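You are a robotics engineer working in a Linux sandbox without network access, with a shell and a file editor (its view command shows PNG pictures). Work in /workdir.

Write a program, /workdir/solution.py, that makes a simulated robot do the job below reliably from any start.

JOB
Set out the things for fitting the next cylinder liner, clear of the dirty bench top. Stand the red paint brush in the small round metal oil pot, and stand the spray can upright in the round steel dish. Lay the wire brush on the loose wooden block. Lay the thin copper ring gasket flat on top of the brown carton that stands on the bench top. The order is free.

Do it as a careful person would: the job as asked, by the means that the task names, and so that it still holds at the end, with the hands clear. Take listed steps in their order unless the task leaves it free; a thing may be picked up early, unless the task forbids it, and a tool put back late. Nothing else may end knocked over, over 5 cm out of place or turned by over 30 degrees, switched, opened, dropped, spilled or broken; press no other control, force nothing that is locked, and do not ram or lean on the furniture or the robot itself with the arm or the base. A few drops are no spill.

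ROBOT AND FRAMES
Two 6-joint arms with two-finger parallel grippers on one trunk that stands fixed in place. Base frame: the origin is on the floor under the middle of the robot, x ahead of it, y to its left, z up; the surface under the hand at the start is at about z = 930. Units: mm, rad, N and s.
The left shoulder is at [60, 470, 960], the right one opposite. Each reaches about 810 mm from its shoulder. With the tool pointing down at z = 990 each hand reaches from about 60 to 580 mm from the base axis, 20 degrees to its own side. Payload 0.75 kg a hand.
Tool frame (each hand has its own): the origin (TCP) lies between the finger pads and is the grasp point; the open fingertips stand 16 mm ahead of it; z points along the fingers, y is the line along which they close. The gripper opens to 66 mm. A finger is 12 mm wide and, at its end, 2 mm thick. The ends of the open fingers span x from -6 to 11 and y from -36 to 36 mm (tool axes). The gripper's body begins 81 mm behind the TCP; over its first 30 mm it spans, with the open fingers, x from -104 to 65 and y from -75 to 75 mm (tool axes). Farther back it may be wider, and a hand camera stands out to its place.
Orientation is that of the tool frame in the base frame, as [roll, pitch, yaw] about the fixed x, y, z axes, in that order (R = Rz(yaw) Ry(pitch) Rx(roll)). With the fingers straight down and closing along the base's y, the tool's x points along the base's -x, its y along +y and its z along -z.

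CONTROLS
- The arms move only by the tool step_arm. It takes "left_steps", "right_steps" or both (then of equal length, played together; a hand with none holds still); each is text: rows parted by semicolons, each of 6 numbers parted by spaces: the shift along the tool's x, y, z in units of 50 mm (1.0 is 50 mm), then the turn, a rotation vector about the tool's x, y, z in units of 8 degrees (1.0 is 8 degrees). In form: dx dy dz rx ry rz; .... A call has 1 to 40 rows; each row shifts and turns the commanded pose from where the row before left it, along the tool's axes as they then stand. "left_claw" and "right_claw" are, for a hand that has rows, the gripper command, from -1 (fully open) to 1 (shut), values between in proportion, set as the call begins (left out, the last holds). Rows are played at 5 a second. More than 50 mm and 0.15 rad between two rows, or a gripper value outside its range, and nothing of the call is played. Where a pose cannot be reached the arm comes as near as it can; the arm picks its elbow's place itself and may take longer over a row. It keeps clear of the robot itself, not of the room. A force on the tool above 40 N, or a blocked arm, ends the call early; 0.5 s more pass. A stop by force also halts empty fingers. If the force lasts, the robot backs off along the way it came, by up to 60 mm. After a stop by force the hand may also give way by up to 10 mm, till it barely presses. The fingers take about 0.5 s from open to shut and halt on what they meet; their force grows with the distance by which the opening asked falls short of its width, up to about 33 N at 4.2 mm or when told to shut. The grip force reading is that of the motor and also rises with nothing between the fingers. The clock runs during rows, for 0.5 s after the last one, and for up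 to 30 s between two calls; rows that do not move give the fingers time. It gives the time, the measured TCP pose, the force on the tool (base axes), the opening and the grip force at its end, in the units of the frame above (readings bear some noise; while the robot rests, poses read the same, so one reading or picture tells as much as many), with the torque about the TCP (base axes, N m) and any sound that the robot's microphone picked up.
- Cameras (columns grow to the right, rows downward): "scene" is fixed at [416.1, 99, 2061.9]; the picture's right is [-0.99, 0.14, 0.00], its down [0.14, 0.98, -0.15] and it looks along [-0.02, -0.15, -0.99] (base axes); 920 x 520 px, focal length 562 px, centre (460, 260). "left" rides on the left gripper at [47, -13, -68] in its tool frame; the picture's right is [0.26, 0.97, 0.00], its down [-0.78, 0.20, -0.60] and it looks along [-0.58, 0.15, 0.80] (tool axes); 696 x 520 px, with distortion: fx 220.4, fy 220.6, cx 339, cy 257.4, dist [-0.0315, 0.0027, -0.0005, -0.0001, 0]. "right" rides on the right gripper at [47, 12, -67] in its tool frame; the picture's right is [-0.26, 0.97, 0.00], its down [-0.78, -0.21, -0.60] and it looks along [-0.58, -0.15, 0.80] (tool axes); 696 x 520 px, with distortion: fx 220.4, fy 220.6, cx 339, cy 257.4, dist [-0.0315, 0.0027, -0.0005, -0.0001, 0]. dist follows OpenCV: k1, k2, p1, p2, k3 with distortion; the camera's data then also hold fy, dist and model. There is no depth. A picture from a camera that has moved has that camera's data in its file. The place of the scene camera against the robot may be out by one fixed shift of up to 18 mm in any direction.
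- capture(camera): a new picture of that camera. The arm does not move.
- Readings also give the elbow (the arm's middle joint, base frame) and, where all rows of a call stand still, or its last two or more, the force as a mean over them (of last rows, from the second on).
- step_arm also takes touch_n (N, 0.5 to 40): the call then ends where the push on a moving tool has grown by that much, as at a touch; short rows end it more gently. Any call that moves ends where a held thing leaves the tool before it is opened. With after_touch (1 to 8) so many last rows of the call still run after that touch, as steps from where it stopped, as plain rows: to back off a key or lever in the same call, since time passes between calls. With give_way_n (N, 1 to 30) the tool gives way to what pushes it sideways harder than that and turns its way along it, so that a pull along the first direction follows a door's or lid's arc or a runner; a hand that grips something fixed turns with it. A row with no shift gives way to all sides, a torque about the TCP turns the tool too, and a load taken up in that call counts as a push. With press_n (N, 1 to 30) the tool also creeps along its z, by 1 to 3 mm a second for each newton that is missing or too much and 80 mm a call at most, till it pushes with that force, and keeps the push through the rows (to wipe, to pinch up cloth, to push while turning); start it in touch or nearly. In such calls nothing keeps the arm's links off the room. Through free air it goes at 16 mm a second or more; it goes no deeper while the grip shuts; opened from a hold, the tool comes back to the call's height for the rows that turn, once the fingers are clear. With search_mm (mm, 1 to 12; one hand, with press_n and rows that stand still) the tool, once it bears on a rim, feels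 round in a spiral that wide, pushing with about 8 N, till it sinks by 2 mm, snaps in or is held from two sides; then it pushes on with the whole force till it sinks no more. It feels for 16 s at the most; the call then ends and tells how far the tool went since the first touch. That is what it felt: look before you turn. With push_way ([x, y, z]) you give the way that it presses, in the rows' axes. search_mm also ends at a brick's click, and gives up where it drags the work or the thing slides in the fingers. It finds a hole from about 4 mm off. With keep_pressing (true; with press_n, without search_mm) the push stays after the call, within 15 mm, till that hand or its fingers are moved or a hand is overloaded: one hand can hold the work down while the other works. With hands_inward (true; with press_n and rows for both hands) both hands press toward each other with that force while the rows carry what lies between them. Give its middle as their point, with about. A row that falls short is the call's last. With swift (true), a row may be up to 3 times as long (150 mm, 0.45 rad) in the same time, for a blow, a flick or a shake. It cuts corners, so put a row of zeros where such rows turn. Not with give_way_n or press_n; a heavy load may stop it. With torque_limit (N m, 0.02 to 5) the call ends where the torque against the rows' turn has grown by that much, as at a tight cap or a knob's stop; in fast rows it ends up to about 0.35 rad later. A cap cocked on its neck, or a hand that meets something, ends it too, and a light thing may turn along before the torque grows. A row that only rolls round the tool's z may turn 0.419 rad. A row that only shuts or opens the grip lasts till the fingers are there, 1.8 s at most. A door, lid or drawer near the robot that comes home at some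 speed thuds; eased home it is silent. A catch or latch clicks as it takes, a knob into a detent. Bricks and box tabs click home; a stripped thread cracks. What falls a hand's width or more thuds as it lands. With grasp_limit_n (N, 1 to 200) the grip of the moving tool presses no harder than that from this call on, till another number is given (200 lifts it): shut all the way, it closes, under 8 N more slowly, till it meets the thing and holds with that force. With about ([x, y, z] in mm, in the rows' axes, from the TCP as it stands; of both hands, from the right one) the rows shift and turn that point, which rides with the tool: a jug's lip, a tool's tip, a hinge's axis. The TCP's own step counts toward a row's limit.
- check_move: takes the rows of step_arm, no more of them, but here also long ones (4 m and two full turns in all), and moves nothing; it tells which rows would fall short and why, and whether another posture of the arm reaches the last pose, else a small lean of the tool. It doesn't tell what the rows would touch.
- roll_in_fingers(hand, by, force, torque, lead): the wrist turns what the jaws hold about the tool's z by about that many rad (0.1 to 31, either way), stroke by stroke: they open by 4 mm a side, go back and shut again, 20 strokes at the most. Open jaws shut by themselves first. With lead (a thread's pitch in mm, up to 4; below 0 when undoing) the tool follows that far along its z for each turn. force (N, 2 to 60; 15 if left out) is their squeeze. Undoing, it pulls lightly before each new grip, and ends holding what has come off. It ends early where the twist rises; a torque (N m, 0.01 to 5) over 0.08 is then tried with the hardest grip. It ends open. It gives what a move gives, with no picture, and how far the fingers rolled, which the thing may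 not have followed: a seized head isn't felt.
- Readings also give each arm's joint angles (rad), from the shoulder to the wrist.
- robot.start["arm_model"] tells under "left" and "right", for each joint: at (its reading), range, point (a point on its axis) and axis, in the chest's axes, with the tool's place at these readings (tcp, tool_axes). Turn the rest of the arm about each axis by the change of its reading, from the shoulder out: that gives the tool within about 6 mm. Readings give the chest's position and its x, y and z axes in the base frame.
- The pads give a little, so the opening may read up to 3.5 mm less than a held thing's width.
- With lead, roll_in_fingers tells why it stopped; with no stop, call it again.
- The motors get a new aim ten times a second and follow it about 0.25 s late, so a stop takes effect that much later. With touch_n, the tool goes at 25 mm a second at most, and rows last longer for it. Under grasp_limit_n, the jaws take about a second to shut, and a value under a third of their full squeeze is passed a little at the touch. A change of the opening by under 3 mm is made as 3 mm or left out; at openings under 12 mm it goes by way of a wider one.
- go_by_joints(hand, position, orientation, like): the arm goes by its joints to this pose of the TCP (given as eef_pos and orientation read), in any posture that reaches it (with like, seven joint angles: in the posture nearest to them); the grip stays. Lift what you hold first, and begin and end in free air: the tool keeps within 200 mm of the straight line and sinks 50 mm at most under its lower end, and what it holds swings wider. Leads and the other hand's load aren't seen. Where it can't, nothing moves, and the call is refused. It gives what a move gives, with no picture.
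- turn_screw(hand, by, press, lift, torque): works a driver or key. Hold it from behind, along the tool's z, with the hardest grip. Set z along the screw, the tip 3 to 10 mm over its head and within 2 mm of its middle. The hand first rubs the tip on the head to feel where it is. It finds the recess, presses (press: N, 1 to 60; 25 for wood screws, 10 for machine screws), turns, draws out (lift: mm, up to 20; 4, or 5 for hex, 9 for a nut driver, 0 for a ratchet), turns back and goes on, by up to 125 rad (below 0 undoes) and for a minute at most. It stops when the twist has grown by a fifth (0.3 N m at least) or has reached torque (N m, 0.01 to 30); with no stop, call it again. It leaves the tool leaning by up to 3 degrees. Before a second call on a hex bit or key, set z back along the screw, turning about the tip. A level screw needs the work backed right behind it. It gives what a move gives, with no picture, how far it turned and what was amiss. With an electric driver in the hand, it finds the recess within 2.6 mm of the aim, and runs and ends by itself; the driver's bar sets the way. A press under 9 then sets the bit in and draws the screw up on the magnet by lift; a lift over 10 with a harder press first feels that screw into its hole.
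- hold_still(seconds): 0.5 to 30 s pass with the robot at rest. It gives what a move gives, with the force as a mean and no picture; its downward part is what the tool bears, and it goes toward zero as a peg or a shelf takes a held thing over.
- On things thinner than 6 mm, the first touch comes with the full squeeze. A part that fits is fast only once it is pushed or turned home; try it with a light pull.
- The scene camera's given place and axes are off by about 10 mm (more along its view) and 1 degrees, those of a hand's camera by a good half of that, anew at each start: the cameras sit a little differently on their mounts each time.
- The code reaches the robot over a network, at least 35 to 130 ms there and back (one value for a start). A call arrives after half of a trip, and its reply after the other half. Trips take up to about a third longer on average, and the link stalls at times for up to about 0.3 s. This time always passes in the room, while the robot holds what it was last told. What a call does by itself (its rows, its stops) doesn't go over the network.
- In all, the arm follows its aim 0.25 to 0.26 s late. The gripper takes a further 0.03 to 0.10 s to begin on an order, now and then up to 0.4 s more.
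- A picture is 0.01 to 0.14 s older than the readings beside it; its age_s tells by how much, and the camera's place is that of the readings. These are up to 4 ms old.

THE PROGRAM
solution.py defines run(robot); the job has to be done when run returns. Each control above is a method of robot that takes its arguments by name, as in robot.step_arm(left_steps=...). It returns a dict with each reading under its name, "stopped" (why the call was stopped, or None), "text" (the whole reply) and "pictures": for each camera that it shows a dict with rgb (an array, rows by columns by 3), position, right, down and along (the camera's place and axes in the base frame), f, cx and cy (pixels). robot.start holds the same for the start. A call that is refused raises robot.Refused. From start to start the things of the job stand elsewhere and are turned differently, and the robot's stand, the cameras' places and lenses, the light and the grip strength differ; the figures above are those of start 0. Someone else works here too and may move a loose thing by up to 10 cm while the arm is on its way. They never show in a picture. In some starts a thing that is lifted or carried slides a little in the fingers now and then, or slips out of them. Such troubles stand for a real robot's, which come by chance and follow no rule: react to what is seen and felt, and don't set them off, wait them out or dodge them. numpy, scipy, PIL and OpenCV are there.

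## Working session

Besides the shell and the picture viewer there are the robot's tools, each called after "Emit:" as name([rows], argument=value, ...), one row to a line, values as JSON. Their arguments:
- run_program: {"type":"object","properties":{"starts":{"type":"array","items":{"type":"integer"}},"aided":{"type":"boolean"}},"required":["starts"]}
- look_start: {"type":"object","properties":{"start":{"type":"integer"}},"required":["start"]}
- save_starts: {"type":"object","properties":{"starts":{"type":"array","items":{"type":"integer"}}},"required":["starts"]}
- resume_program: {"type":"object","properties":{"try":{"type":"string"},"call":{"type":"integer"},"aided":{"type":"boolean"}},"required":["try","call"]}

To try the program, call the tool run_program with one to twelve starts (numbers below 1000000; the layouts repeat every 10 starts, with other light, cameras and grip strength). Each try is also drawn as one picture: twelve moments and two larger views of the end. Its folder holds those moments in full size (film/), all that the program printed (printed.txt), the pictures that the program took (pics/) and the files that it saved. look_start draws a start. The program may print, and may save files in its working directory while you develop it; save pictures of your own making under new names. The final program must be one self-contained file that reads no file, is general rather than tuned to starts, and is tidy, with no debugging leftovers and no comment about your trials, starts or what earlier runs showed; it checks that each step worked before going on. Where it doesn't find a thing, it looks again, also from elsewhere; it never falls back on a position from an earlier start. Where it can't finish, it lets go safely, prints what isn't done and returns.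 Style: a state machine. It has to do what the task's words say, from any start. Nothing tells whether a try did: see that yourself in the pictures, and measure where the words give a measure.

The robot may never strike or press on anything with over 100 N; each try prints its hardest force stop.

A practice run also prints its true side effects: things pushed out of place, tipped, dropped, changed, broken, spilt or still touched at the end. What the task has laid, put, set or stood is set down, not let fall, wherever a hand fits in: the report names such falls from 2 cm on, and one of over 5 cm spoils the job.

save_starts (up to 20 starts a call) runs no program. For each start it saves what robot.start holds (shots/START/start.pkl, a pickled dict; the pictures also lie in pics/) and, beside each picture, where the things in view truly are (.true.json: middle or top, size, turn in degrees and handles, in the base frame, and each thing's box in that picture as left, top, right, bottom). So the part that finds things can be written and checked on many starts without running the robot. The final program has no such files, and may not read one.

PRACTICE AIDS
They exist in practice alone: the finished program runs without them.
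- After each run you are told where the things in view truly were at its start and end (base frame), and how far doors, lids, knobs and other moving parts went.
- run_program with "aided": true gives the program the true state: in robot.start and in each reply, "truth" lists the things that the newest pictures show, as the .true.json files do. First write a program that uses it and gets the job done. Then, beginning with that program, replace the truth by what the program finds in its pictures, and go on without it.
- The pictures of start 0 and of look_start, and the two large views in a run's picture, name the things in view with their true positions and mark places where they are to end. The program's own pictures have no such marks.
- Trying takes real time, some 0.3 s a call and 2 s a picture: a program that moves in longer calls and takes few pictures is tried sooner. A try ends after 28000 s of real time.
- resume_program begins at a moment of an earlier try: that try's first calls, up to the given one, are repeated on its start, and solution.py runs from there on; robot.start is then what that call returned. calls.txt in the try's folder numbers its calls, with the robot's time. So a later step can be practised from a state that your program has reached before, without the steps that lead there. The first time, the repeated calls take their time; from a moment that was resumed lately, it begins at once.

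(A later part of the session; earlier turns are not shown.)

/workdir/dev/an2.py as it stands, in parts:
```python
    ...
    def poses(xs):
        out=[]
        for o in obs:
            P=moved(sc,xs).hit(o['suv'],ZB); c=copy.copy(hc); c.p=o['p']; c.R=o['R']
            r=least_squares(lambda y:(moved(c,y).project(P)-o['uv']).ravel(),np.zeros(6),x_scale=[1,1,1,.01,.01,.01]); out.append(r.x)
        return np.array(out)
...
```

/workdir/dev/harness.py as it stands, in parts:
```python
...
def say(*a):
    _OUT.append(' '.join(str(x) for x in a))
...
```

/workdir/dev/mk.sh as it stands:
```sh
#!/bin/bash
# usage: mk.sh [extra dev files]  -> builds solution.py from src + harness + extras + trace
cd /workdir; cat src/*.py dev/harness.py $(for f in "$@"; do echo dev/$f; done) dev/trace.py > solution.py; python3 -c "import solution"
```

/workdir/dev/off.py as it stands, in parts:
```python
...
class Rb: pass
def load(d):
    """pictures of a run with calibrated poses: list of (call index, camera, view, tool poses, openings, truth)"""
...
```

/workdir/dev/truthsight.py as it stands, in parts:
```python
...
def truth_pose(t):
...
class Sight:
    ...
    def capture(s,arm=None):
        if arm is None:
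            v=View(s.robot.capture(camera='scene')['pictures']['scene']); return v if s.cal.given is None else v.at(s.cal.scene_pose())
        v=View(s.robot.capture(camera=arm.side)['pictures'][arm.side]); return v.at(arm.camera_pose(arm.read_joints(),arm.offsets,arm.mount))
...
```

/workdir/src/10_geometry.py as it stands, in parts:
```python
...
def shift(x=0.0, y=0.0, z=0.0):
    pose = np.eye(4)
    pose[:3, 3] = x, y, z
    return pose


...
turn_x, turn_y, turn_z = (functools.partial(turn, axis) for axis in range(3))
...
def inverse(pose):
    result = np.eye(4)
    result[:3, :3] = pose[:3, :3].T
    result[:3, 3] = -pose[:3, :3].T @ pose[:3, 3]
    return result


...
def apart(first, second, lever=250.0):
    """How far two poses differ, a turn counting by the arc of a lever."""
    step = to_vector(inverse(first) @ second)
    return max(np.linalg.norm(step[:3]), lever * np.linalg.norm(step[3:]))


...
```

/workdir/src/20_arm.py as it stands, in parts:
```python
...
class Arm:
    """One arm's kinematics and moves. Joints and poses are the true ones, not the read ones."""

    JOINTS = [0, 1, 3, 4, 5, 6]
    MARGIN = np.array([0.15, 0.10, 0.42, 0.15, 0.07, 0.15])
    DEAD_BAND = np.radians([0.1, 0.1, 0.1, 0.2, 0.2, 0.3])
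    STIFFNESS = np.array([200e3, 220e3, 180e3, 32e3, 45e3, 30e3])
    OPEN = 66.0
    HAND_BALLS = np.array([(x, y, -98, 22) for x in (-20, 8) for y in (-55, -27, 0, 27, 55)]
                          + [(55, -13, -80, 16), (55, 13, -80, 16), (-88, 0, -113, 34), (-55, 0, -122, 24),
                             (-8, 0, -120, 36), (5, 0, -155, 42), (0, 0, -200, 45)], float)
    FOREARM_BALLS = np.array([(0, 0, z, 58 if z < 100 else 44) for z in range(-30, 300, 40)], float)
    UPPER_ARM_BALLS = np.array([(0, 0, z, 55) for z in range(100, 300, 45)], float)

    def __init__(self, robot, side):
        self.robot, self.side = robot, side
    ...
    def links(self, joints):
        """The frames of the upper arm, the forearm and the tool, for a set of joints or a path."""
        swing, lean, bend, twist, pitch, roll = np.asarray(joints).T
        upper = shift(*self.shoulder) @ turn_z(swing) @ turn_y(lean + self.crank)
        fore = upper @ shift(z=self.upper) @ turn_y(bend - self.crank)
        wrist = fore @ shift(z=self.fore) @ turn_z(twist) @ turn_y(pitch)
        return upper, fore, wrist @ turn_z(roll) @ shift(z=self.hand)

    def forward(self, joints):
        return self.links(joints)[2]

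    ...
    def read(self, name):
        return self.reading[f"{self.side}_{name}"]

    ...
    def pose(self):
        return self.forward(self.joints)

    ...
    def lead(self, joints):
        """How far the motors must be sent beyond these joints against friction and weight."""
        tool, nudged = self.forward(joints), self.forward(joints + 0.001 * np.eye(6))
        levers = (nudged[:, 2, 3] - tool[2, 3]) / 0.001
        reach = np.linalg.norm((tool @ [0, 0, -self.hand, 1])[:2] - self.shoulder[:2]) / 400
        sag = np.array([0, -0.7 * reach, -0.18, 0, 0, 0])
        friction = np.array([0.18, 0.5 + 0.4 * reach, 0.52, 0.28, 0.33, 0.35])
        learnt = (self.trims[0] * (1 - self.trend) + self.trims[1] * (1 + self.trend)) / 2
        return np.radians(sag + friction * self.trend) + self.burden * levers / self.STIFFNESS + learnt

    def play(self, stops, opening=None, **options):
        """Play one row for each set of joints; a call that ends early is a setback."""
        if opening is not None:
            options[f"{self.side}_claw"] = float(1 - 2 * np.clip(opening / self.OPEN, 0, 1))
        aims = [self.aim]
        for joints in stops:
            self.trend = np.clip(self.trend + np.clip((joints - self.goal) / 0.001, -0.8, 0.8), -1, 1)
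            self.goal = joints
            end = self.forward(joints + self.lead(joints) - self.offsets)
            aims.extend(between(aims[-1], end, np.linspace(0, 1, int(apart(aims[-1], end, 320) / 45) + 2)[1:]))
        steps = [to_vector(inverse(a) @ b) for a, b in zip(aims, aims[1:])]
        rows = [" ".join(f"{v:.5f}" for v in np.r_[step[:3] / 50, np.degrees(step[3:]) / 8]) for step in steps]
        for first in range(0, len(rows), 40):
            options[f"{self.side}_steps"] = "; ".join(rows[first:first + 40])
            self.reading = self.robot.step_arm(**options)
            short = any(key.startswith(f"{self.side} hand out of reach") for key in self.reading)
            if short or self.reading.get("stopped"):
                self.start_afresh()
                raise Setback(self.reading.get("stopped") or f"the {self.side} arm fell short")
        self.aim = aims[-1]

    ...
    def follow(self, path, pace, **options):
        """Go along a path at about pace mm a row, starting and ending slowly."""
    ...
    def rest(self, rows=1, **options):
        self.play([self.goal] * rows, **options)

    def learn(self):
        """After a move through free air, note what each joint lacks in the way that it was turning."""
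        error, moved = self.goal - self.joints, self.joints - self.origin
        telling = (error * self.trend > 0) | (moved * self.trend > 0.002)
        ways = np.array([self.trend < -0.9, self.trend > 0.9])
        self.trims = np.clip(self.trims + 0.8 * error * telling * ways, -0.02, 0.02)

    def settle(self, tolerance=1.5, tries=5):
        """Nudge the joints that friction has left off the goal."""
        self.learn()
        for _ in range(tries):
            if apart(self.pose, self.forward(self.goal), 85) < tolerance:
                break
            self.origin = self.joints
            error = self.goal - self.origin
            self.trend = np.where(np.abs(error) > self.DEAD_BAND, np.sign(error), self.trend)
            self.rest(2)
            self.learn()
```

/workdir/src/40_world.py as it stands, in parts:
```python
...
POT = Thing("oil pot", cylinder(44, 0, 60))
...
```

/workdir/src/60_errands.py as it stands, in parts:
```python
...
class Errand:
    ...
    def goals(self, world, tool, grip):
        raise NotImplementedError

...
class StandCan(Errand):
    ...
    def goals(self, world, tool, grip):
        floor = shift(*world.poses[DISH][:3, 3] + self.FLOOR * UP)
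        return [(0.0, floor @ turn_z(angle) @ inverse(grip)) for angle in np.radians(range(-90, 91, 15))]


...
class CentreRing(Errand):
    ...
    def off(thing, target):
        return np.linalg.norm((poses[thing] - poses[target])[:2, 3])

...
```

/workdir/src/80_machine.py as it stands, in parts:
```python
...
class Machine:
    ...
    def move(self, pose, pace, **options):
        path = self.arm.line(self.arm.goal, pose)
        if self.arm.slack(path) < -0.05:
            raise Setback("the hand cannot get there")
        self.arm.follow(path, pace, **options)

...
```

```bash
cd /workdir && for s in 1 2 7; do echo "--- $s"; awk '/== carry .* StandPaintBrush/,/== survey/' runs/010_start$s/notes.txt | cut -c1-140; done; awk '/== grasp .* LayWire/,/== choose/' runs/010_start7/notes.txt | cut -c1-140 | head -40; python3 dev/fr3.py 010_start1 010_start2 010_start5 | head -18
```

```text
--- 1
== carry 98 StandPaintBrush right
   99 r 37 t 200.0 [ 641.9 -118.2 1122.8] err [ 0.3 -0.1 -6.7] [-0.4  0.5 -0.2] F [1.3, 0.6, 5.2] w 18.9 24.8  
    truth oil pot [619.0, -125.0, 960.0] 107.0 0 [930.0, 990.0] 
== set_down 101 StandPaintBrush right
   102 r 5 t 201.8 [ 641.3 -117.9 1119.2] err [-0.3  0.2 -5.3] [-0.5  0.8  0. ] F [20.4, 19.5, 3.5] w 18.9 24.9  
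   103 r 2 t 202.8 [ 641.6 -117.7 1120.2] err [-0.   0.4 -4.2] [-0.2  0.6 -0. ] F [6.2, 5.6, -5.2] w 18.9 25.2  
   104 r 2 t 203.8 [ 642.  -118.3 1124.3] err [ 0.4 -0.1 -0.2] [ 0.2 -0.3 -0.2] F [16.3, 15.8, 2.0] w 18.9 24.5  
   105 r 11 t 206.6 [ 643.6 -118.1 1058.3] err [ 2.   0.  -1.2] [-0.2 -0.3  0. ] F [-0.1, 0.0, 5.2] w 18.9 25.1  
   106 r 2 t 207.6 [ 641.2 -119.4 1058.7] err [-0.4 -1.3 -0.8] [ 0.4  0.2 -0. ] F [17.0, 13.6, -4.1] w 18.9 24.9  
   107 r 2 t 208.6 [ 639.8 -118.4 1058.3] err [-1.8 -0.3 -1.2] [-0.1  0.5 -0.3] F [-14.1, -14.4, -0.7] w 18.9 24.7  
   108 r 2 t 209.6 [ 642.  -118.5 1058.1] err [ 0.4 -0.4 -1.4] [0.  0.2 0.2] F [-9.2, -6.1, 3.5] w 18.9 25.0  
    truth paint brush [652.0, -113.0, 1022.0] -149.0 79 [933.0, 1110.0] [[661.0, -108.0, 1072.0]]
   111 r 8 t 212.0 [ 643.3 -118.1 1057.6] err [1.7 0.1 8.1] [ 0.4 -0.8 -0.1] F [5.1, 4.8, 9.0] w 18.9 24.9  
    truth paint brush [653.0, -113.0, 1022.0] -150.0 79 [933.0, 1110.0] [[662.0, -108.0, 1072.0]]
== release 113 StandPaintBrush right
   114 r 3 t 213.6 [ 642.1 -116.2 1048.4] err [ 0.5  1.9 -1.1] [ 0.   0.1 -0. ] F [1.0, -0.2, 4.3] w 39.9 0.0  
    truth paint brush [654.0, -119.0, 993.0] -170.0 40 [930.0, 1055.0] [[693.0, -112.0, 1025.0]]
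   117 r 11 t 216.6 [ 579.1 -132.6 1077.3] err [0.2 2.2 1.7] [ 0.3 -0.3  0.1] F [15.6, 12.9, -0.2] w 39.9 0.1  
== survey 117 StandPaintBrush right
--- 2
== carry 88 StandPaintBrush right
   90 r 59 t 191.9 [ 594.5  -21.1 1134.8] err [-1.2  0.9  4. ] [ 0.1 -0.3 -0. ] F [2.5, 5.5, 6.4] w 17.0 33.2  
    truth oil pot [572.0, -28.0, 960.0] 106.0 0 [930.0, 990.0] 
== set_down 92 StandPaintBrush right
   93 r 5 t 193.8 [ 595.9  -21.5 1118. ] err [ 0.2  0.6 -7.8] [-0.4  0.6 -0.5] F [22.4, 27.3, 5.9] w 17.0 32.8  
   94 r 2 t 194.8 [ 595.7  -21.5 1120.1] err [ 0.   0.6 -5.8] [-0.5  0.5  0.1] F [6.8, 9.1, -5.1] w 17.0 32.6  
   95 r 2 t 195.8 [ 595.4  -21.7 1130.6] err [-0.3  0.4  4.8] [ 0.5 -0.1  0.2] F [-5.1, -5.5, -9.5] w 17.0 32.9  
   96 r 2 t 196.8 [ 596.5  -21.8 1127.3] err [0.8 0.3 1.4] [-0.1 -0.6  0.3] F [3.3, 4.3, -5.1] w 17.0 32.7  
   97 r 11 t 199.7 [ 596.4  -22.9 1063.1] err [ 0.7 -0.8  2.2] [-0.  -0.3 -0.1] F [-1.1, -2.8, 2.5] w 17.0 33.4  
   98 r 2 t 200.7 [ 596.8  -22.7 1059.7] err [ 1.1 -0.7 -1.2] [ 0.   0.1 -0.3] F [0.7, 0.1, 3.7] w 17.0 33.3  
   99 r 2 t 201.7 [ 596.1  -22.5 1059.1] err [ 0.4 -0.5 -1.8] [-0.5  0.1  0. ] F [9.0, 9.8, -3.7] w 17.0 32.7  
   100 r 2 t 202.7 [ 596.   -22.5 1060.5] err [ 0.3 -0.4 -0.4] [ 0.3  0.3 -0.2] F [15.9, 18.8, -1.0] w 17.0 32.9  
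    truth paint brush [603.0, -11.0, 1031.0] -166.0 83 [943.0, 1120.0] [[610.0, -9.0, 1082.0]]
   103 r 7 t 205.0 [ 595.3  -20.6 1051.8] err [-0.4  1.5  0.9] [0.3 0.  0.2] F [4.1, 4.3, 6.5] w 17.0 33.3  
    truth paint brush [602.0, -9.0, 1022.0] -165.0 83 [934.0, 1110.0] [[608.0, -7.0, 1073.0]]
== release 105 StandPaintBrush right
   106 r 3 t 207.1 [ 595.3  -20.7 1051. ] err [-0.4  1.4  0.1] [ 0.2 -0.1  0.1] F [1.5, 2.3, 1.2] w 40.0 0.1  
    truth paint brush [606.0, -9.0, 993.0] -154.0 40 [930.0, 1055.0] [[642.0, 9.0, 1025.0]]
   109 r 11 t 210.2 [ 532.7  -39.7 1078.9] err [-0.3 -0.9  1.8] [ 0.5 -0.  -0.1] F [14.7, 18.4, 1.1] w 40.0 0.1  
== survey 109 StandPaintBrush right
--- 7
== carry 87 StandPaintBrush right
   89 r 48 t 171.9 [ 643.9 -158.1 1128.9] err [ 0.8  1.1 -6.7] [-0.   0.7  0.1] F [-8.6, -10.3, 0.0] w 18.9 24.4  
    truth oil pot [690.0, -158.0, 960.0] -8.0 0 [930.0, 990.0] 
== set_down 91 StandPaintBrush right
   92 r 5 t 173.5 [ 643.9 -158.3 1129. ] err [ 0.8  0.9 -1.5] [ 0.3  0.2 -0.1] F [17.5, 14.8, 1.9] w 18.9 24.2  
   93 r 11 t 176.3 [ 642.1 -158.6 1061.4] err [-1.   0.6 -4.2] [0.  0.4 0.2] F [3.7, 1.9, 6.4] w 18.9 24.4  
   94 r 2 t 177.3 [ 642.6 -159.1 1061. ] err [-0.6  0.1 -4.5] [-0.9  0.4 -0.2] F [-13.5, -10.1, 0.5] w 18.9 23.9  
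   95 r 2 t 178.3 [ 643.2 -158.7 1064.1] err [ 0.1  0.5 -1.5] [-0.5 -0.1  0.2] F [2.3, 3.4, -8.0] w 18.9 24.3  
   96 r 2 t 179.3 [ 643.  -159.2 1065.5] err [-0.1  0.   0. ] [0.2 0.  0.1] F [3.9, 5.8, -7.3] w 18.9 24.5  
    truth paint brush [660.0, -157.0, 1027.0] 23.0 97 [938.0, 1116.0] [[654.0, -160.0, 1078.0]]
   99 r 7 t 181.3 [ 642.8 -158.9 1060.9] err [-0.3  0.3  5.4] [-0.2 -0.3  0.2] F [3.3, 2.0, 8.4] w 18.5 24.0  
    truth paint brush [660.0, -157.0, 1023.0] 20.0 97 [933.0, 1112.0] [[654.0, -159.0, 1074.0]]
== release 101 StandPaintBrush right
   102 r 3 t 183.6 [ 642.7 -159.  1060.7] err [-0.4  0.2  5.2] [-0.3 -0.2  0.2] F [-4.2, -3.8, -1.1] w 39.9 0.1  
    truth paint brush [656.0, -156.0, 992.0] -4.0 141 [931.0, 1054.0] [[617.0, -153.0, 1025.0]]
   105 r 11 t 186.5 [ 573.3 -157.8 1066.3] err [-0.5  1.3  0.9] [-0.3  0.1  0.4] F [15.5, 12.8, -1.8] w 39.5 0.1  
== survey 105 StandPaintBrush right
== grasp 110 LayWireBrush left
   111 l 9 t 203.1 [518.4 273.4 982.8] err [-0.6  0.5 -5.5] [0.6 0.7 0. ] F [1.6, -1.2, 6.0] w 47.9 0.1  
   112 l 2 t 204.0 [519.3 273.4 981.3] err [ 0.3  0.5 -6.9] [0.2 0.4 0.1] F [11.1, -7.7, 0.2] w 47.9 0.1  
   113 l 2 t 205.0 [519.1 274.8 987.1] err [ 0.1  1.9 -1.2] [0.6 0.3 0. ] F [3.2, -1.5, -7.1] w 47.9 0.0  
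   114 l 2 t 205.9 [520.  273.3 988.8] err [1.  0.3 0.5] [ 0.  -0.1 -0.2] F [6.7, -5.3, -3.9] w 47.9 0.1  
    truth wire brush [499.0, 268.0, 950.0] 14.0 0 [930.0, 970.0] [[425.0, 249.0, 963.0]]
   117 l 7 t 208.0 [528.6 277.1 966.4] err [-1.1  1.4 -2.8] [ 0.2  0.4 -0. ] F [-5.8, 3.7, 1.9] w 47.9 0.1  
   118 l 3 t 209.4 [529.5 277.3 966.3] err [-0.2  1.6 -2.9] [0.2 0.3 0.1] F [-8.0, 4.6, 0.4] w 29.0 23.6  
== carry 118 LayWireBrush left
   119 l 28 t 212.6 [ 537.4  252.6 1022.1] err [-29.4 127.    0.8] [-0.6 -0.5 11.6] F [3.3, -3.1, 2.7] w 0.0 18.9 stopped in row 10 (left ha
!! SETBACK carry stopped in row 10 (left hand): the held thing left the tool; the commanded pose is now the measured one
== recover 119 LayWireBrush left
    truth wire brush [532.0, 214.0, 944.0] 21.0 83 [927.0, 962.0] [[466.0, 174.0, 946.0]]
   122 l 3 t 213.9 [ 537.6  252.7 1022.4] err [0.2 0.1 0.3] [ 0.1 -0.2 -0. ] F [-1.2, 0.9, -4.4] w 47.6 0.0  
   123 l 8 t 216.0 [ 516.9  248.9 1061.6] err [-0.7  0.1  5. ] [-0.1 -0.4 -0.2] F [1.2, -0.2, -7.5] w 47.6 0.1  
== survey 123 LayWireBrush left
   124 l 25 t 221.8 [ 155.8  690.2 1229.8] err [-2.2  1.1 -5.2] [-1.4 -1.2  0.1] F [0.4, -3.5, -1.7] w 47.6 0.1  
== choose 126 LayWireBrush left
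== grasp 129 LayWireBrush left
   130 l 9 t 231.3 [549.6 224.9 975.4] err [-0.4  0.  -6.1] [0.4 0.7 0.1] F [1.5, -1.5, 5.1] w 47.6 0.0  
   131 l 2 t 232.2 [549.5 225.1 972.8] err [-0.5  0.2 -8.7] [0.4 0.5 0. ] F [8.2, -6.1, -2.3] w 47.6 0.0  
   132 l 2 t 233.2 [549.  225.5 978.6] err [-1.   0.6 -2.9] [ 0.5  0.5 -0. ] F [0.0, -1.5, -8.2] w 47.6 0.0  
   133 l 2 t 234.2 [550.6 224.9 983.1] err [0.7 0.  1.6] [ 0.  -0.1 -0.1] F [12.9, -10.7, -0.2] w 47.6 0.1  
   134 l 2 t 235.1 [550.5 225.  983.7] err [0.6 0.1 2.2] [-0.  -0.1 -0.1] F [18.3, -13.5, 1.6] w 47.6 0.0  
   135 l 2 t 236.1 [550.3 225.7 981.3] err [ 0.3  0.8 -0.2] [ 0.1 -0.1 -0.2] F [18.4, -14.8, 3.3] w 47.6 0.0  
    truth wire brush [532.0, 214.0, 944.0] 21.0 83 [927.0, 962.0] [[466.0, 174.0, 946.0]]
   138 l 7 t 238.1 [559.3 230.3 964.6] err [-0.1 -0.3  2.1] [-0.2 -0.4  0. ] F [2.0, -3.3, 5.4] w 47.6 0.0  
   139 l 3 t 239.5 [559.3 230.9 964.2] err [-0.1  0.3  1.7] [ 0.1 -0.2 -0.1] F [-6.2, 3.3, 3.3] w 36.8 23.9  
!! SETBACK grasp the fingers missed the wire brush
== recover 139 LayWireBrush left
    truth wire brush [533.0, 214.0, 944.0] 25.0 84 [927.0, 961.0] [[470.0, 170.0, 946.0]]
   142 l 3 t 240.9 [559.6 231.4 960.8] err [ 0.2  0.8 -1.7] [0.1 0.1 0.1] F [4.5, -4.0, 3.7] w 47.9 0.1  
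   143 l 8 t 243.1 [541.4 219.3 994.7] err [-0.9 -0.9 -2.4] [-0.1  0.6 -0. ] F [1.3, 0.7, -8.4] w 47.9 0.1  
== survey 143 LayWireBrush left
   144 l 27 t 251.3 [ 157.7  689.6 1234. ] err [-0.4  0.6 -1. ] [0.1 0.3 0.5] F [3.1, 4.0, 3.8] w 47.9 0.1  
== choose 145 LayWireBrush left
== grasp 148 LayWireBrush left
   149 l 9 t 261.2 [549.3 226.6 976.3] err [-0.9  0.6 -5.2] [ 0.4  0.8 -0. ] F [1.2, -1.4, 5.4] w 47.9 0.1  
   150 l 2 t 262.1 [550.6 226.9 974.6] err [ 0.4  0.9 -6.9] [0.3 0.4 0.1] F [16.2, -13.1, 0.4] w 47.9 0.1  
   151 l 2 t 263.1 [550.2 227.6 979.2] err [-0.   1.6 -2.3] [0.4 0.4 0.4] F [0.8, -0.6, -7.9] w 47.9 0.0  
start1 left read [ 264.4  120.8 1177.7] [3.131, -0.006, -3.141] cmd [ 264.47  120.97 1178.03] [3.13, -0.007, -3.141]
start1 right read [ 258.9 -131.1 1178.9] [-3.133, -0.005, 3.141] cmd [ 258.8  -130.79 1178.97] [-3.134, -0.005, -3.141]
start2 left read [ 255.   139.1 1178.1] [3.131, -0.005, 3.141] cmd [ 254.9   139.39 1177.75] [3.131, -0.007, 3.141]
start2 right read [ 271.5 -102.8 1177.6] [-3.131, -0.005, 3.141] cmd [ 271.87 -101.9  1176.55] [-3.132, -0.006, 3.139]
start5 left read [ 300.1  470.  1175.7] [-3.14, -0.007, 3.141] cmd [ 299.89  469.28 1175.15] [-3.139, -0.007, -3.139]
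start5 right read [ 258.3 -132.9 1178.3] [-3.133, -0.007, -3.14] cmd [ 258.2  -133.57 1178.79] [-3.133, -0.009, -3.139]
[[-0.06  0.05  0.03  0.1 ]
 [ 0.54 -1.6  -0.09  1.06]
 [-0.5   0.14  0.1   0.38]
 [-0.03  0.36  0.18  0.03]
 [-0.01  0.1   0.14  0.2 ]
 [-0.08  0.01  0.15 -0.19]]
0 mad 0.1 p90 0.25 friction by arm [-0.05 -0.    0.04  0.01  0.01  0.03]
1 mad 0.155 p90 0.42 friction by arm [-0.11  0.02  0.06 -0.    0.08 -0.11]
2 mad 0.169 p90 0.55 friction by arm [ 0.01 -0.03 -0.01  0.   -0.08  0.15]
3 mad 0.153 p90 0.39 friction by arm [ 0.01 -0.1   0.04 -0.05 -0.02  0.05]
4 mad 0.184 p90 0.42 friction by arm [ 0.    0.04 -0.16 -0.03 -0.02  0.03]
5 mad 0.131 p90 0.37 friction by arm [ 0.01 -0.03 -0.04 -0.03  0.06  0.06]
```

View /workdir/runs/010_start7/film.png

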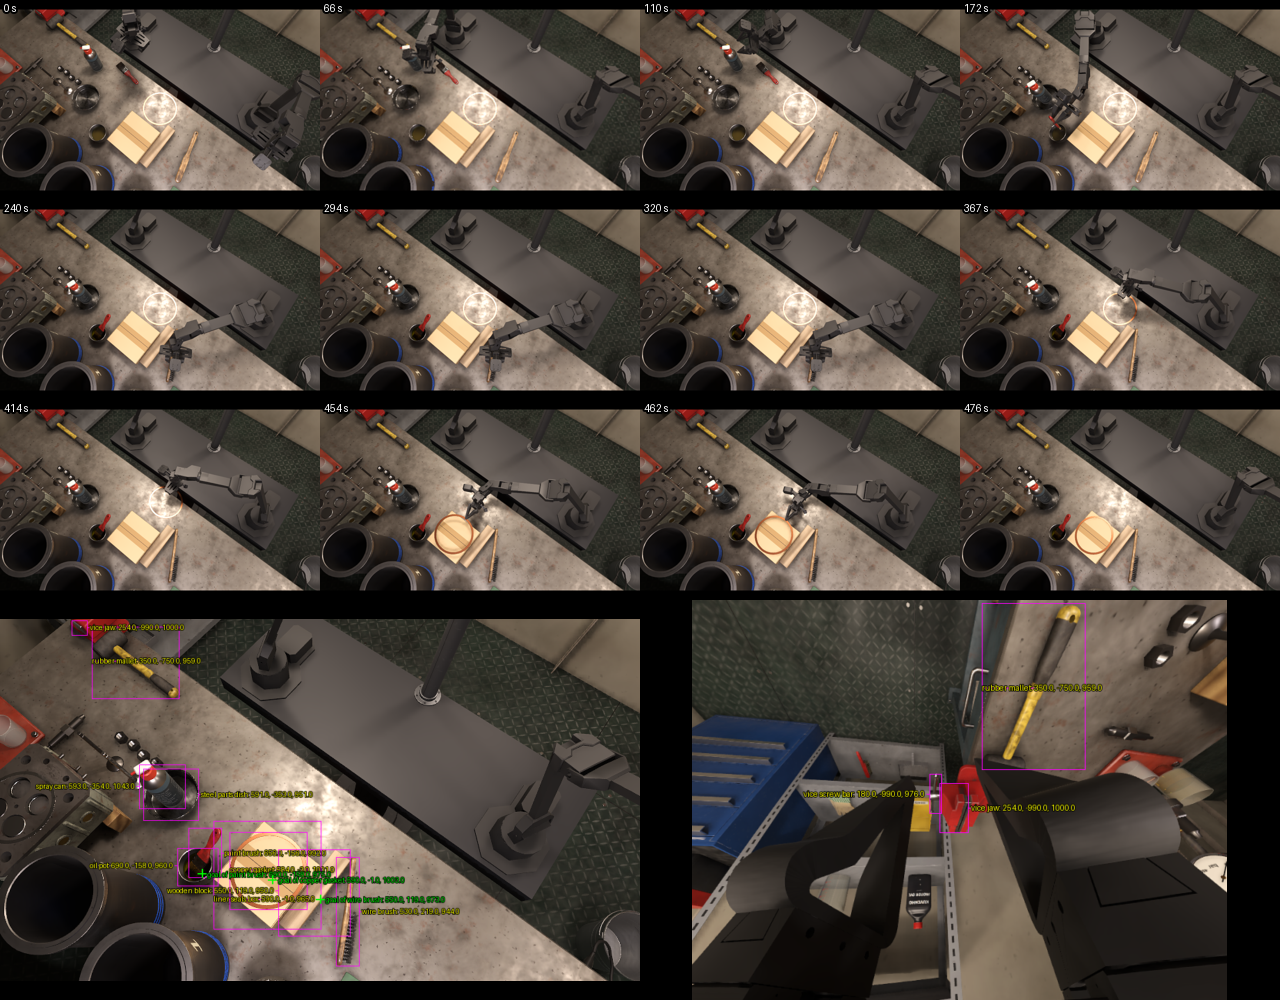

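```bash
cd /workdir && cat > dev/jl.py <<'E'
exec(open('/workdir/dev/off.py').read())
L=pickle.load(open(glob.glob('/workdir/runs/'+sys.argv[1]+'*')[0]+'/log.pkl','rb')); prev={}
for i,(n,k,rep) in enumerate(L):
    m=rep.get('model')
    if not m: continue
    q=m['read']; p=prev.get(m['side'],q); prev[m['side']]=q
    if int(sys.argv[2])<=i<=int(sys.argv[3]): print(i,m['rows'],'mv',np.degrees(q-p)[1:5],'lag',np.degrees(m['aim']-q)[1:5],'tr',m['trend'][1:5].round(1),'err',np.degrees(q+m['offsets']-m['goal'])[1:5])
E
python3 dev/jl.py 010_start7 105 160; python3 dev/jl.py 010_start2 88 104
```

```text
105 11 mv [-9.9  15.25 -2.32  5.96] lag [-2.26 -0.11 -0.4   0.37] tr [-1.  1. -1.  1.] err [-0.14 -0.06  0.21 -0.36]
106 32 mv [-44.39 -13.85 102.35  65.2 ] lag [-0.19 -0.02 -0.03 -0.16] tr [ 0.1 -0.5 -0.6  1. ] err [-0.06 -0.42 -0.15  0.49]
108 25 mv [ 32.74   9.75  24.59 -46.47] lag [-0.22  0.    0.09 -0.26] tr [ 1.  1.  1. -1.] err [ 0.41  0.34  0.19 -0.07]
111 9 mv [ 4.85  1.19  0.66 -6.2 ] lag [-0.43  0.32  0.16 -0.65] tr [ 1.  1.  1. -1.] err [0.61 0.02 0.12 0.32]
112 2 mv [-0.02  0.38  0.05 -0.8 ] lag [-2.26 -0.08  0.02 -0.11] tr [-1.  1.  1. -1.] err [ 0.59  0.4   0.17 -0.48]
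113 2 mv [-0.41 -0.46  0.08  0.85] lag [-2.32 -0.64 -0.07 -0.04] tr [-1. -1.  1.  1.] err [ 0.18 -0.06  0.25  0.37]
114 2 mv [-0.16 -0.03 -0.27 -0.5 ] lag [-2.31 -0.55 -0.26 -0.08] tr [-1. -1. -1. -1.] err [ 0.02 -0.1  -0.02 -0.13]
117 7 mv [ 2.46  0.64  0.4  -2.68] lag [-0.38 -0.34  0.24 -0.08] tr [ 1.  1.  1. -1.] err [ 0.07  0.34 -0.06 -0.02]
118 3 mv [ 0.1  -0.09  0.12 -0.09] lag [-0.48 -0.25  0.12  0.01] tr [ 1.  1.  1. -1.] err [ 0.17  0.26  0.06 -0.11]
119 28 mv [  0.52 -11.54  -3.05   9.06] lag [0. 0. 0. 0.] tr [0. 0. 0. 0.] err [-21.81  36.03   3.15 -12.8 ]
122 3 mv [-0.04  0.07  0.18 -0.11] lag [-0.74 -0.25 -0.18  0.11] tr [0. 0. 0. 0.] err [-0.04  0.07  0.18 -0.11]
123 8 mv [-3.85 -1.79 -0.4   5.55] lag [-1.22 -0.56 -0.29  0.22] tr [-1. -1. -1.  1.] err [-0.47 -0.14  0.01  0.11]
124 25 mv [-36.06   2.37 -24.86  41.5 ] lag [ 0.42 -0.78  2.04  0.25] tr [ 1.   1.  -1.  -0.1] err [-0.06  1.12 -2.32 -0.28]
127 27 mv [ 50.59 -16.78  30.93 -29.63] lag [-0.34 -0.78  0.18 -0.2 ] tr [ 1. -1.  1. -1.] err [ 0.47  0.08  0.1  -0.13]
130 9 mv [ 2.77  3.51  0.13 -6.38] lag [-0.51  0.37  0.37 -0.52] tr [ 1.  1.  1. -1.] err [ 0.64 -0.03 -0.09  0.19]
131 2 mv [-0.07  0.66  0.19 -0.65] lag [-2.45 -0.27  0.26 -0.02] tr [-1.  1.  1. -1.] err [ 0.57  0.63  0.09 -0.46]
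132 2 mv [-0.28 -0.63 -0.07  0.86] lag [-2.62 -0.7   0.26 -0.07] tr [-1. -1.  1.  1.] err [ 0.29 -0.    0.02  0.4 ]
133 2 mv [-0.28 -0.29  0.   -0.26] lag [-2.58 -0.4   0.26 -0.25] tr [-1. -1.  1. -1.] err [ 0.01 -0.29  0.03  0.14]
134 2 mv [-0.09  0.04 -0.01 -0.02] lag [-2.5   0.11  0.27 -0.35] tr [-1.  1.  1. -1.] err [-0.08 -0.25  0.01  0.12]
135 2 mv [-0.04  0.53  0.07 -0.39] lag [-2.46 -0.21  0.2  -0.06] tr [-1.  1.  1. -1.] err [-0.12  0.27  0.08 -0.26]
138 7 mv [ 1.37  0.95  0.32 -2.77] lag [-0.08 -0.36  0.12  0.11] tr [ 1.  1.  1. -1.] err [-0.31  0.2   0.16 -0.22]
139 3 mv [ 0.11 -0.12  0.03  0.22] lag [-0.19 -0.24  0.1  -0.12] tr [ 1.  1.  1. -1.] err [-0.2   0.08  0.19  0.  ]
142 3 mv [ 0.34 -0.03 -0.2  -0.02] lag [-0.53 -0.21  0.3  -0.09] tr [ 1.  1.  1. -1.] err [ 0.14  0.05 -0.02 -0.02]
143 8 mv [-2.54 -2.41 -0.94  5.51] lag [-2.84 -0.26  0.28 -0.24] tr [-1. -1. -1.  1.] err [ 0.27 -0.2  -0.56  0.26]
144 27 mv [-51.86  13.7  -27.63  33.6 ] lag [-0.99  0.08 -0.2  -0.13] tr [-1.  1.  1. -1.] err [-0.04  0.26  0.48 -0.2 ]
146 27 mv [ 52.4  -19.29  28.37 -26.59] lag [-0.44 -0.3   0.4  -0.45] tr [ 1. -1.  1. -1.] err [ 0.56 -0.4  -0.12  0.12]
149 9 mv [ 2.05  4.82  0.23 -6.81] lag [-0.34  0.25  0.43 -0.58] tr [ 1.  1.  1. -1.] err [ 0.46  0.09 -0.15  0.25]
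150 2 mv [ 0.04  0.32  0.19 -0.61] lag [-2.4  -0.14  0.36 -0.16] tr [-1.  1.  1. -1.] err [ 0.5   0.41  0.04 -0.37]
151 2 mv [-0.12 -0.64  0.07  0.89] lag [-2.67 -0.47  0.26 -0.19] tr [-1. -1.  1.  1.] err [ 0.38 -0.23  0.11  0.52]
152 2 mv [-0.39  0.11 -0.08 -0.48] lag [-2.59  0.06  0.34 -0.26] tr [-1.  1.  1. -1.] err [-0.01 -0.12  0.03  0.03]
155 7 mv [ 1.24  1.79  0.51 -3.28] lag [-0.1  -0.33  0.06  0.08] tr [ 1.  1.  1. -1.] err [-0.15  0.36  0.31 -0.34]
156 3 mv [-0.02  0.07  0.01 -0.05] lag [-0.08 -0.4   0.06  0.13] tr [ 1.  1.  1. -1.] err [-0.17  0.43  0.31 -0.39]
159 3 mv [ 0.17  0.01  0.06 -0.05] lag [-0.26 -0.41  0.    0.18] tr [ 1.  1.  1. -1.] err [ 0.01  0.44  0.37 -0.44]
160 8 mv [-2.17 -3.12 -0.74  5.68] lag [-2.75 -0.53 -0.28  0.09] tr [-1. -1. -1.  1.] err [ 0.17  0.01 -0.   -0.18]
88 3 mv [ 0.06  0.09 -0.02 -0.26] lag [-0.29  0.01  0.3   0.03] tr [ 1.  1.  1. -1.] err [-0.03  0.04  0.01 -0.01]
90 59 mv [ 36.92 -70.92 -59.88 -15.37] lag [-0.52 -0.04 -0.1  -0.34] tr [ 1. -1. -1. -1.] err [ 0.07 -0.72  0.    0.37]
93 5 mv [ 0.14  2.38 -1.1  -0.73] lag [-3.2   0.04  0.14 -0.52] tr [-1.  1. -1. -1.] err [ 0.58  0.01 -0.23  0.55]
94 2 mv [-0.33  0.26  0.45 -0.45] lag [-3.33 -0.23  0.09 -0.51] tr [-1.  1.  1. -1.] err [0.25 0.27 0.22 0.09]
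95 2 mv [-0.3  -0.95  0.38 -0.03] lag [-3.07 -0.08 -0.5  -0.55] tr [-1. -1. -1. -1.] err [-0.05 -0.68  0.59  0.07]
96 2 mv [-0.08  1.02 -1.12 -0.8 ] lag [-2.94 -0.52  0.14  0.19] tr [-1.  1. -1. -1.] err [-0.14  0.34 -0.52 -0.73]
97 11 mv [ -1.14  14.15 -11.64  -7.66] lag [-0.36 -0.35  0.28 -0.01] tr [ 1.  1. -1. -1.] err [-0.09 -0.1  -0.25  0.06]
98 2 mv [ 0.36 -0.21  0.21  0.24] lag [-0.65 -0.06  0.18 -0.29] tr [ 1.  1.  1. -1.] err [ 0.27 -0.31 -0.04  0.29]
99 2 mv [-0.12  0.22  0.28 -0.13] lag [-3.23 -0.04 -0.08 -0.39] tr [-1.  1.  1. -1.] err [ 0.15 -0.09  0.24  0.16]
100 2 mv [-0.1  -0.09  0.26 -0.01] lag [-3.18  0.12 -0.27 -0.5 ] tr [-1.  1. -1. -1.] err [ 0.06 -0.17  0.5   0.14]
103 7 mv [ 0.18  1.54 -2.26 -1.28] lag [-0.63  0.27 -0.41 -0.26] tr [ 1.  1. -1. -1.] err [ 0.03 -0.18  0.24 -0.21]
```

```bash
cd /workdir && cat > dev/fr4.py <<'E'
exec(open('/workdir/dev/off.py').read())
rows=[]; G=0
for d in sys.argv[1:]:
    d=glob.glob('/workdir/runs/'+d+'*')[0]
    L=pickle.load(open(d+'/log.pkl','rb')); r=Rb(); r.start=L[0][2]; A={s:Arm(r,s) for s in('left','right')}; prev={}
    for i,(n,k,rep) in enumerate(L):
        m=rep.get('model')
        if not m: continue
        a=A[m['side']]; q=m['read']; p=prev.get(m['side'],q); prev[m['side']]=q
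        if i<6 or rep.get('stopped') or m['rows']<5: continue
        def lever(back):
            f=lambda q:(a.forward(q)@[0,0,-back,1])[...,2]
            return (f(q+1e-3*np.eye(6))-f(q))/1e-3
        up,fore,tool=a.links(q); w=tool@[0,0,-a.hand,1]; rad=turn_z(q[0])[:3,0]
        rows.append(dict(g=G+(m['side']=='right'),i=i,lag=np.degrees(m['aim']-q),mv=np.degrees(q-p),trend=m['trend'],n=m['rows'],lt=lever(0),lh=lever(100),lw=lever(a.hand),re=(fore[:3,3]-a.shoulder)@rad,burden=m['burden'],mark=rep['mark'],fast=rep['mark'][0] in('prepare','survey','approach','finish')))
    G+=2
col=lambda k:np.array([r[k] for r in rows])
LAG,MV,T,LT,LH,LW,RE,B,g,fast=map(col,('lag','mv','trend','lt','lh','lw','re','burden','g','fast'))
contact=np.array([r['mark'][0] in('set_down',) for r in rows])
for j in range(6):
    u=(abs(T[:,j])>0.99)&(MV[:,j]*T[:,j]>0.4)&~contact; t=T[u,j]; l=LH[u,j]/400
    for name,X in (('hand lever',[l,t,t*abs(l),B[u]*LT[u,j]/1000]),('+const',[l,t,t*abs(l),B[u]*LT[u,j]/1000,l*0+1]),('+elbow+fast',[l,t,t*abs(l),B[u]*LT[u,j]/1000,l*0+1,RE[u]/400,t*RE[u]/400,t*fast[u]])):
        X=np.array(X).T; y=LAG[u,j]; c=least_squares(lambda c:np.r_[X@c-y,0.02*c],np.zeros(X.shape[1]),loss='soft_l1',f_scale=0.15).x; e=y-X@c
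        print(j,u.sum(),name,c,'mad %.2f p90 %.2f'%(np.median(abs(e)),np.percentile(abs(e),90)),'slow mad %.2f'%np.median(abs(e[~fast[u]])))
    print('     by arm +',np.array([np.median(e[(g[u]==k)&(t>0)]) for k in range(G)]),'-',np.array([np.median(e[(g[u]==k)&(t<0)]) for k in range(G)]))
E
python3 dev/fr4.py 010_start1 010_start2 010_start5 010_start7
```

```text
0 190 hand lever [0.   0.15 0.   0.  ] mad 0.08 p90 0.26 slow mad 0.06
0 190 +const [ 0.    0.15  0.    0.   -0.02] mad 0.08 p90 0.25 slow mad 0.07
0 190 +elbow+fast [ 0.    0.17  0.    0.   -0.02  0.01  0.02 -0.04] mad 0.08 p90 0.25 slow mad 0.07
     by arm + [-0.1  -0.03 -0.01 -0.02  0.01  0.03  0.03 -0.02] - [ 0.02 -0.08 -0.03  0.03 -0.03 -0.01 -0.04  0.07]
1 195 hand lever [ 1.07 -0.18  1.09  0.31] mad 0.17 p90 0.48 slow mad 0.19
1 195 +const [ 1.46 -0.11  1.03  0.28  0.43] mad 0.16 p90 0.48 slow mad 0.16
1 195 +elbow+fast [ 1.46  0.18  0.74  0.3   0.44  0.01  0.23 -0.1 ] mad 0.16 p90 0.47 slow mad 0.16
     by arm + [-0.01 -0.02  0.14 -0.2   0.1   0.1  -0.09 -0.08] - [ 0.25 -0.09  0.08 -0.32 -0.12  0.4  -0.14  0.04]
2 202 hand lever [ 0.5  -0.17  0.7   0.15] mad 0.20 p90 0.63 slow mad 0.25
2 202 +const [-0.41  0.31  0.08  0.32 -0.7 ] mad 0.20 p90 0.62 slow mad 0.24
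2 202 +elbow+fast [-0.45  0.34  0.07  0.28 -0.74 -0.01  0.05 -0.05] mad 0.20 p90 0.63 slow mad 0.22
     by arm + [-0.13  0.08 -0.17  0.05  0.02 -0.08 -0.02  0.31] - [ 0.06  0.08  0.   -0.21  0.34 -0.11  0.01 -0.11]
3 148 hand lever [1.47 0.03 0.91 1.26] mad 0.10 p90 0.30 slow mad 0.13
3 148 +const [1.44 0.03 0.98 1.32 0.02] mad 0.10 p90 0.31 slow mad 0.14
3 148 +elbow+fast [ 1.4   0.    1.1   1.34  0.03 -0.02  0.    0.03] mad 0.11 p90 0.31 slow mad 0.12
     by arm + [-0.04  0.02  0.07  0.05 -0.07  0.1   0.01 -0.03] - [ 0.    0.07  0.01  0.07  0.06  0.02 -0.05 -0.03]
4 200 hand lever [ 1.48  0.18 -0.07  0.7 ] mad 0.17 p90 0.41 slow mad 0.19
4 200 +const [ 1.51  0.17 -0.06  0.63 -0.03] mad 0.17 p90 0.40 slow mad 0.19
4 200 +elbow+fast [ 1.29  0.18 -0.36  0.72 -0.05  0.18  0.2  -0.07] mad 0.16 p90 0.37 slow mad 0.17
     by arm + [-0.11  0.07 -0.18  0.16 -0.3  -0.02  0.01  0.05] - [-0.1  -0.04  0.11  0.14 -0.12 -0.01  0.06 -0.07]
5 166 hand lever [0.   0.18 0.   0.  ] mad 0.17 p90 0.41 slow mad 0.18
5 166 +const [ 0.    0.18  0.    0.   -0.05] mad 0.16 p90 0.39 slow mad 0.18
5 166 +elbow+fast [ 0.    0.08 -0.    0.   -0.04  0.04  0.25  0.05] mad 0.16 p90 0.40 slow mad 0.18
     by arm + [ 0.1  -0.03 -0.07 -0.33  0.11  0.07 -0.02  0.11] - [-0.03  0.08  0.06 -0.08  0.16 -0.08 -0.02  0.08]
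```

```bash
cd /workdir && python3 - <<'E'
p='src/20_arm.py'; s=open(p).read()
a=s.index("        tool, nudged = self.forward(joints)"); b=s.index("    def play(")
s=s[:a]+'''        heights = self.forward(joints + 0.001 * np.eye(7, 6))[:, 2] @ [0, 0, -100, 1]
        levers = heights[:6] - heights[6]
        sag = self.SAG[0] + (self.SAG[1] + self.burden * self.SAG[2]) * levers
        friction = self.FRICTION[0] + self.FRICTION[1] * np.abs(levers)
        learnt = (self.trims[0] * (1 - self.trend) + self.trims[1] * (1 + self.trend)) / 2
        return np.radians(sag + friction * self.trend) + learnt

'''+s[b:]
s=s.replace('''    DEAD_BAND = np.radians([0.1, 0.1, 0.1, 0.2, 0.2, 0.3])
    STIFFNESS = np.array([200e3, 220e3, 180e3, 32e3, 45e3, 30e3])
''','''    # In degrees: a fixed part, one for each metre of the hand's lever, and one for each N m of a load.
    SAG = np.array([[0, 0.43, -0.4, 0, 0, 0], [0, 3.65, 0, 3.6, 3.75, 0], [0, 0.33, 0.36, 2.6, 1.3, 0]])
    FRICTION = np.array([[0.16, -0.11, 0.36, 0.06, 0.17, 0.18], [0, 2.58, 0, 2.2, 0, 0]])
''')
a=s.index("    def settle(")
s=s[:a]+'''    def settle(self, tolerance=1.5, tries=4):
        """Creep on to the goal where friction has left the joints off it."""
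        self.learn()
        for _ in range(tries):
            if apart(self.pose, self.forward(self.goal), 85) < tolerance:
                break
            self.follow(np.array([self.goal, self.goal]), 3.0)
            self.learn()
'''
open(p,'w').write(s)
E
cat > dev/x2.py <<'E'

def brush_pose(m):
    m.sight.capture(); t=m.robot.known['paint brush']; c=np.array(t['centre'],float); d=c-np.array(t['handles'][0]); d/=np.linalg.norm(d)
    ref=m.arm.pose@m.grip; y=ref[:3,1]-d*(ref[:3,1]@d); y/=np.linalg.norm(y); P=shift(*c); P[:3,:3]=np.c_[d,y,np.cross(d,y)]
    return P@shift(z=-6.5)
def tr(m,tag):
    m.sight.capture(); t=m.robot.known['paint brush']; p=np.array(m.robot.known['oil pot']['centre']); c=np.array(t['centre']); h=np.array(t['handles'][0])
    say('   T',tag,'centre',c-p*[1,1,0],'r %.1f'%np.hypot(*(c-p)[:2]),'rh %.1f'%np.hypot(*(h-p)[:2]),'yaw',t['yaw'],'tilt',t['tilt'],t['foot_top_z'],'pot',p[:2],'w',m.arm.opening); return t
def experiment(m):
    a=m.arm; e=m.errand
    for foot,lean,press in TRIALS:
        e.FOOT,e.LEAN=foot-6,np.radians(lean); say('#### foot',foot,'lean',lean,'press',press)
        m.grip=inverse(a.pose)@brush_pose(m); m.world.poses[POT]=truth_pose(m.robot.known['oil pot'])
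        G0=e.goals(m.world,a.pose,m.grip)[m.plan.choice][1]; e.FOOT=foot; G=e.goals(m.world,a.pose,m.grip)[m.plan.choice][1]
        if a.pose[2,3]>G[2,3]+40: m.move(shift(z=73)@G0,9); a.settle(2.5)
        m.move(shift(z=10)@G0,9); a.settle(); m.move(shift(z=7)@G,3); a.settle(); tr(m,'hover')
        m.move(shift(z=-press)@G,3); tr(m,'down')
        a.rest(3,opening=40); a.rest(6); t=tr(m,'open')
        if abs(t['tilt']-90)>20: return
        a.rest(3,opening=0); m.move(shift(z=12)@a.pose,6)
TRIALS=[(28,2,2),(27,0,2),(30,2,2),(26,2,2),(28,4,2),(28,2,-2),(28,-2,2),(24,0,2)]
E
echo '{"run":"010_start2","call":92}' > dev/resume.json; dev/mk.sh truthsight.py x2.py; sed -n 90,95p runs/010_start2/calls.txt | cut -c1-100
```

```text
90 191.9 s step_arm
91 192.0 s capture
92 192.2 s capture
93 193.8 s step_arm
94 194.8 s step_arm
95 195.8 s step_arm
```

Emit:
resume_program(try="010_start2", call=92, aided=true)

```text
start 2: the program ran to its end; ended at 231 s after 28 calls; force stops 0; side effects: oil brush is still touched; picture: runs/011_start2/film.png
truly, at the start (base frame, mm): paint brush middle [325.0, -168.0, 937.0], turned 103.0 degrees; oil pot middle [572.0, -28.0, 960.0], turned 106.0 degrees; spray can middle [259.0, -303.0, 1029.0], turned -1.0 degrees; steel parts dish middle [505.0, -191.0, 951.0], turned -81.0 degrees; wire brush middle [453.0, 528.0, 950.0], turned -6.0 degrees; wooden block middle [539.0, 297.0, 950.0], turned 177.0 degrees; copper gasket middle [330.0, 150.0, 931.0], turned -90.0 degrees; liner seals box middle [540.0, 150.0, 965.0], turned -90.0 degrees; spray button middle [260.0, -304.0, 1138.0], slid to -0.0 (shut 0.0, open 4.0); head nut middle [500.0, -320.0, 940.0], turned -90.0 degrees; spanner drawer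 middle [372.0, -185.0, 800.0], slid to 0.0 (shut 0.0, open 340.0); head nut middle [506.0, -368.0, 940.0], turned -73.0 degrees; inlet valve middle [575.0, -330.0, 1024.0], turned -90.0 degrees
truly, at the end (base frame, mm): paint brush middle [561.0, -34.0, 1013.0], turned 17.0 degrees; oil pot middle [576.0, -28.0, 960.0], turned 107.0 degrees; spray can middle [505.0, -188.0, 1043.0], turned 13.0 degrees; steel parts dish middle [505.0, -191.0, 951.0], turned -81.0 degrees; wire brush middle [453.0, 528.0, 950.0], turned -6.0 degrees; wooden block middle [539.0, 297.0, 950.0], turned 177.0 degrees; copper gasket middle [330.0, 150.0, 931.0], turned -90.0 degrees; liner seals box middle [540.0, 150.0, 965.0], turned -90.0 degrees; spray button middle [506.0, -189.0, 1152.0], slid to -0.0 (shut 0.0, open 4.0); cylinder liner middle [830.0, -75.0, 1096.0], turned -75.0 degrees; cylinder liner middle [830.0, 150.0, 1096.0], turned -100.0 degrees; inlet valve middle [575.0, -330.0, 1024.0], turned -90.0 degrees; head nut middle [500.0, -320.0, 940.0], turned -90.0 degrees; spanner drawer middle [372.0, -185.0, 800.0], slid to 0.0 (shut 0.0, open 340.0); head nut middle [506.0, -368.0, 940.0], turned -73.0 degrees; timber batten middle [685.0, -375.0, 967.0], turned -90.0 degrees
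truly, parts that move: spray button slides from 0 (shut) to 4 (open) mm: -0 at the start, -0 to -0 on the way, -0 at the end; spanner drawer slides from 0 (shut) to 340 (open) mm: 0 at the start, 0 to 0 on the way, 0 at the end; vice jaw slides from 0 (shut) to 80 (open) mm: 0 at the start, 0 to 0 on the way, 0 at the end; vice screw bar turns from 0 (shut) to 200 (open) degrees: 0 at the start, 0 to 0 on the way, 0 at the end; pump lever turns from 0 (shut) to 28 (open) degrees: -0 at the start, -0 to -0 on the way, -0 at the end
```

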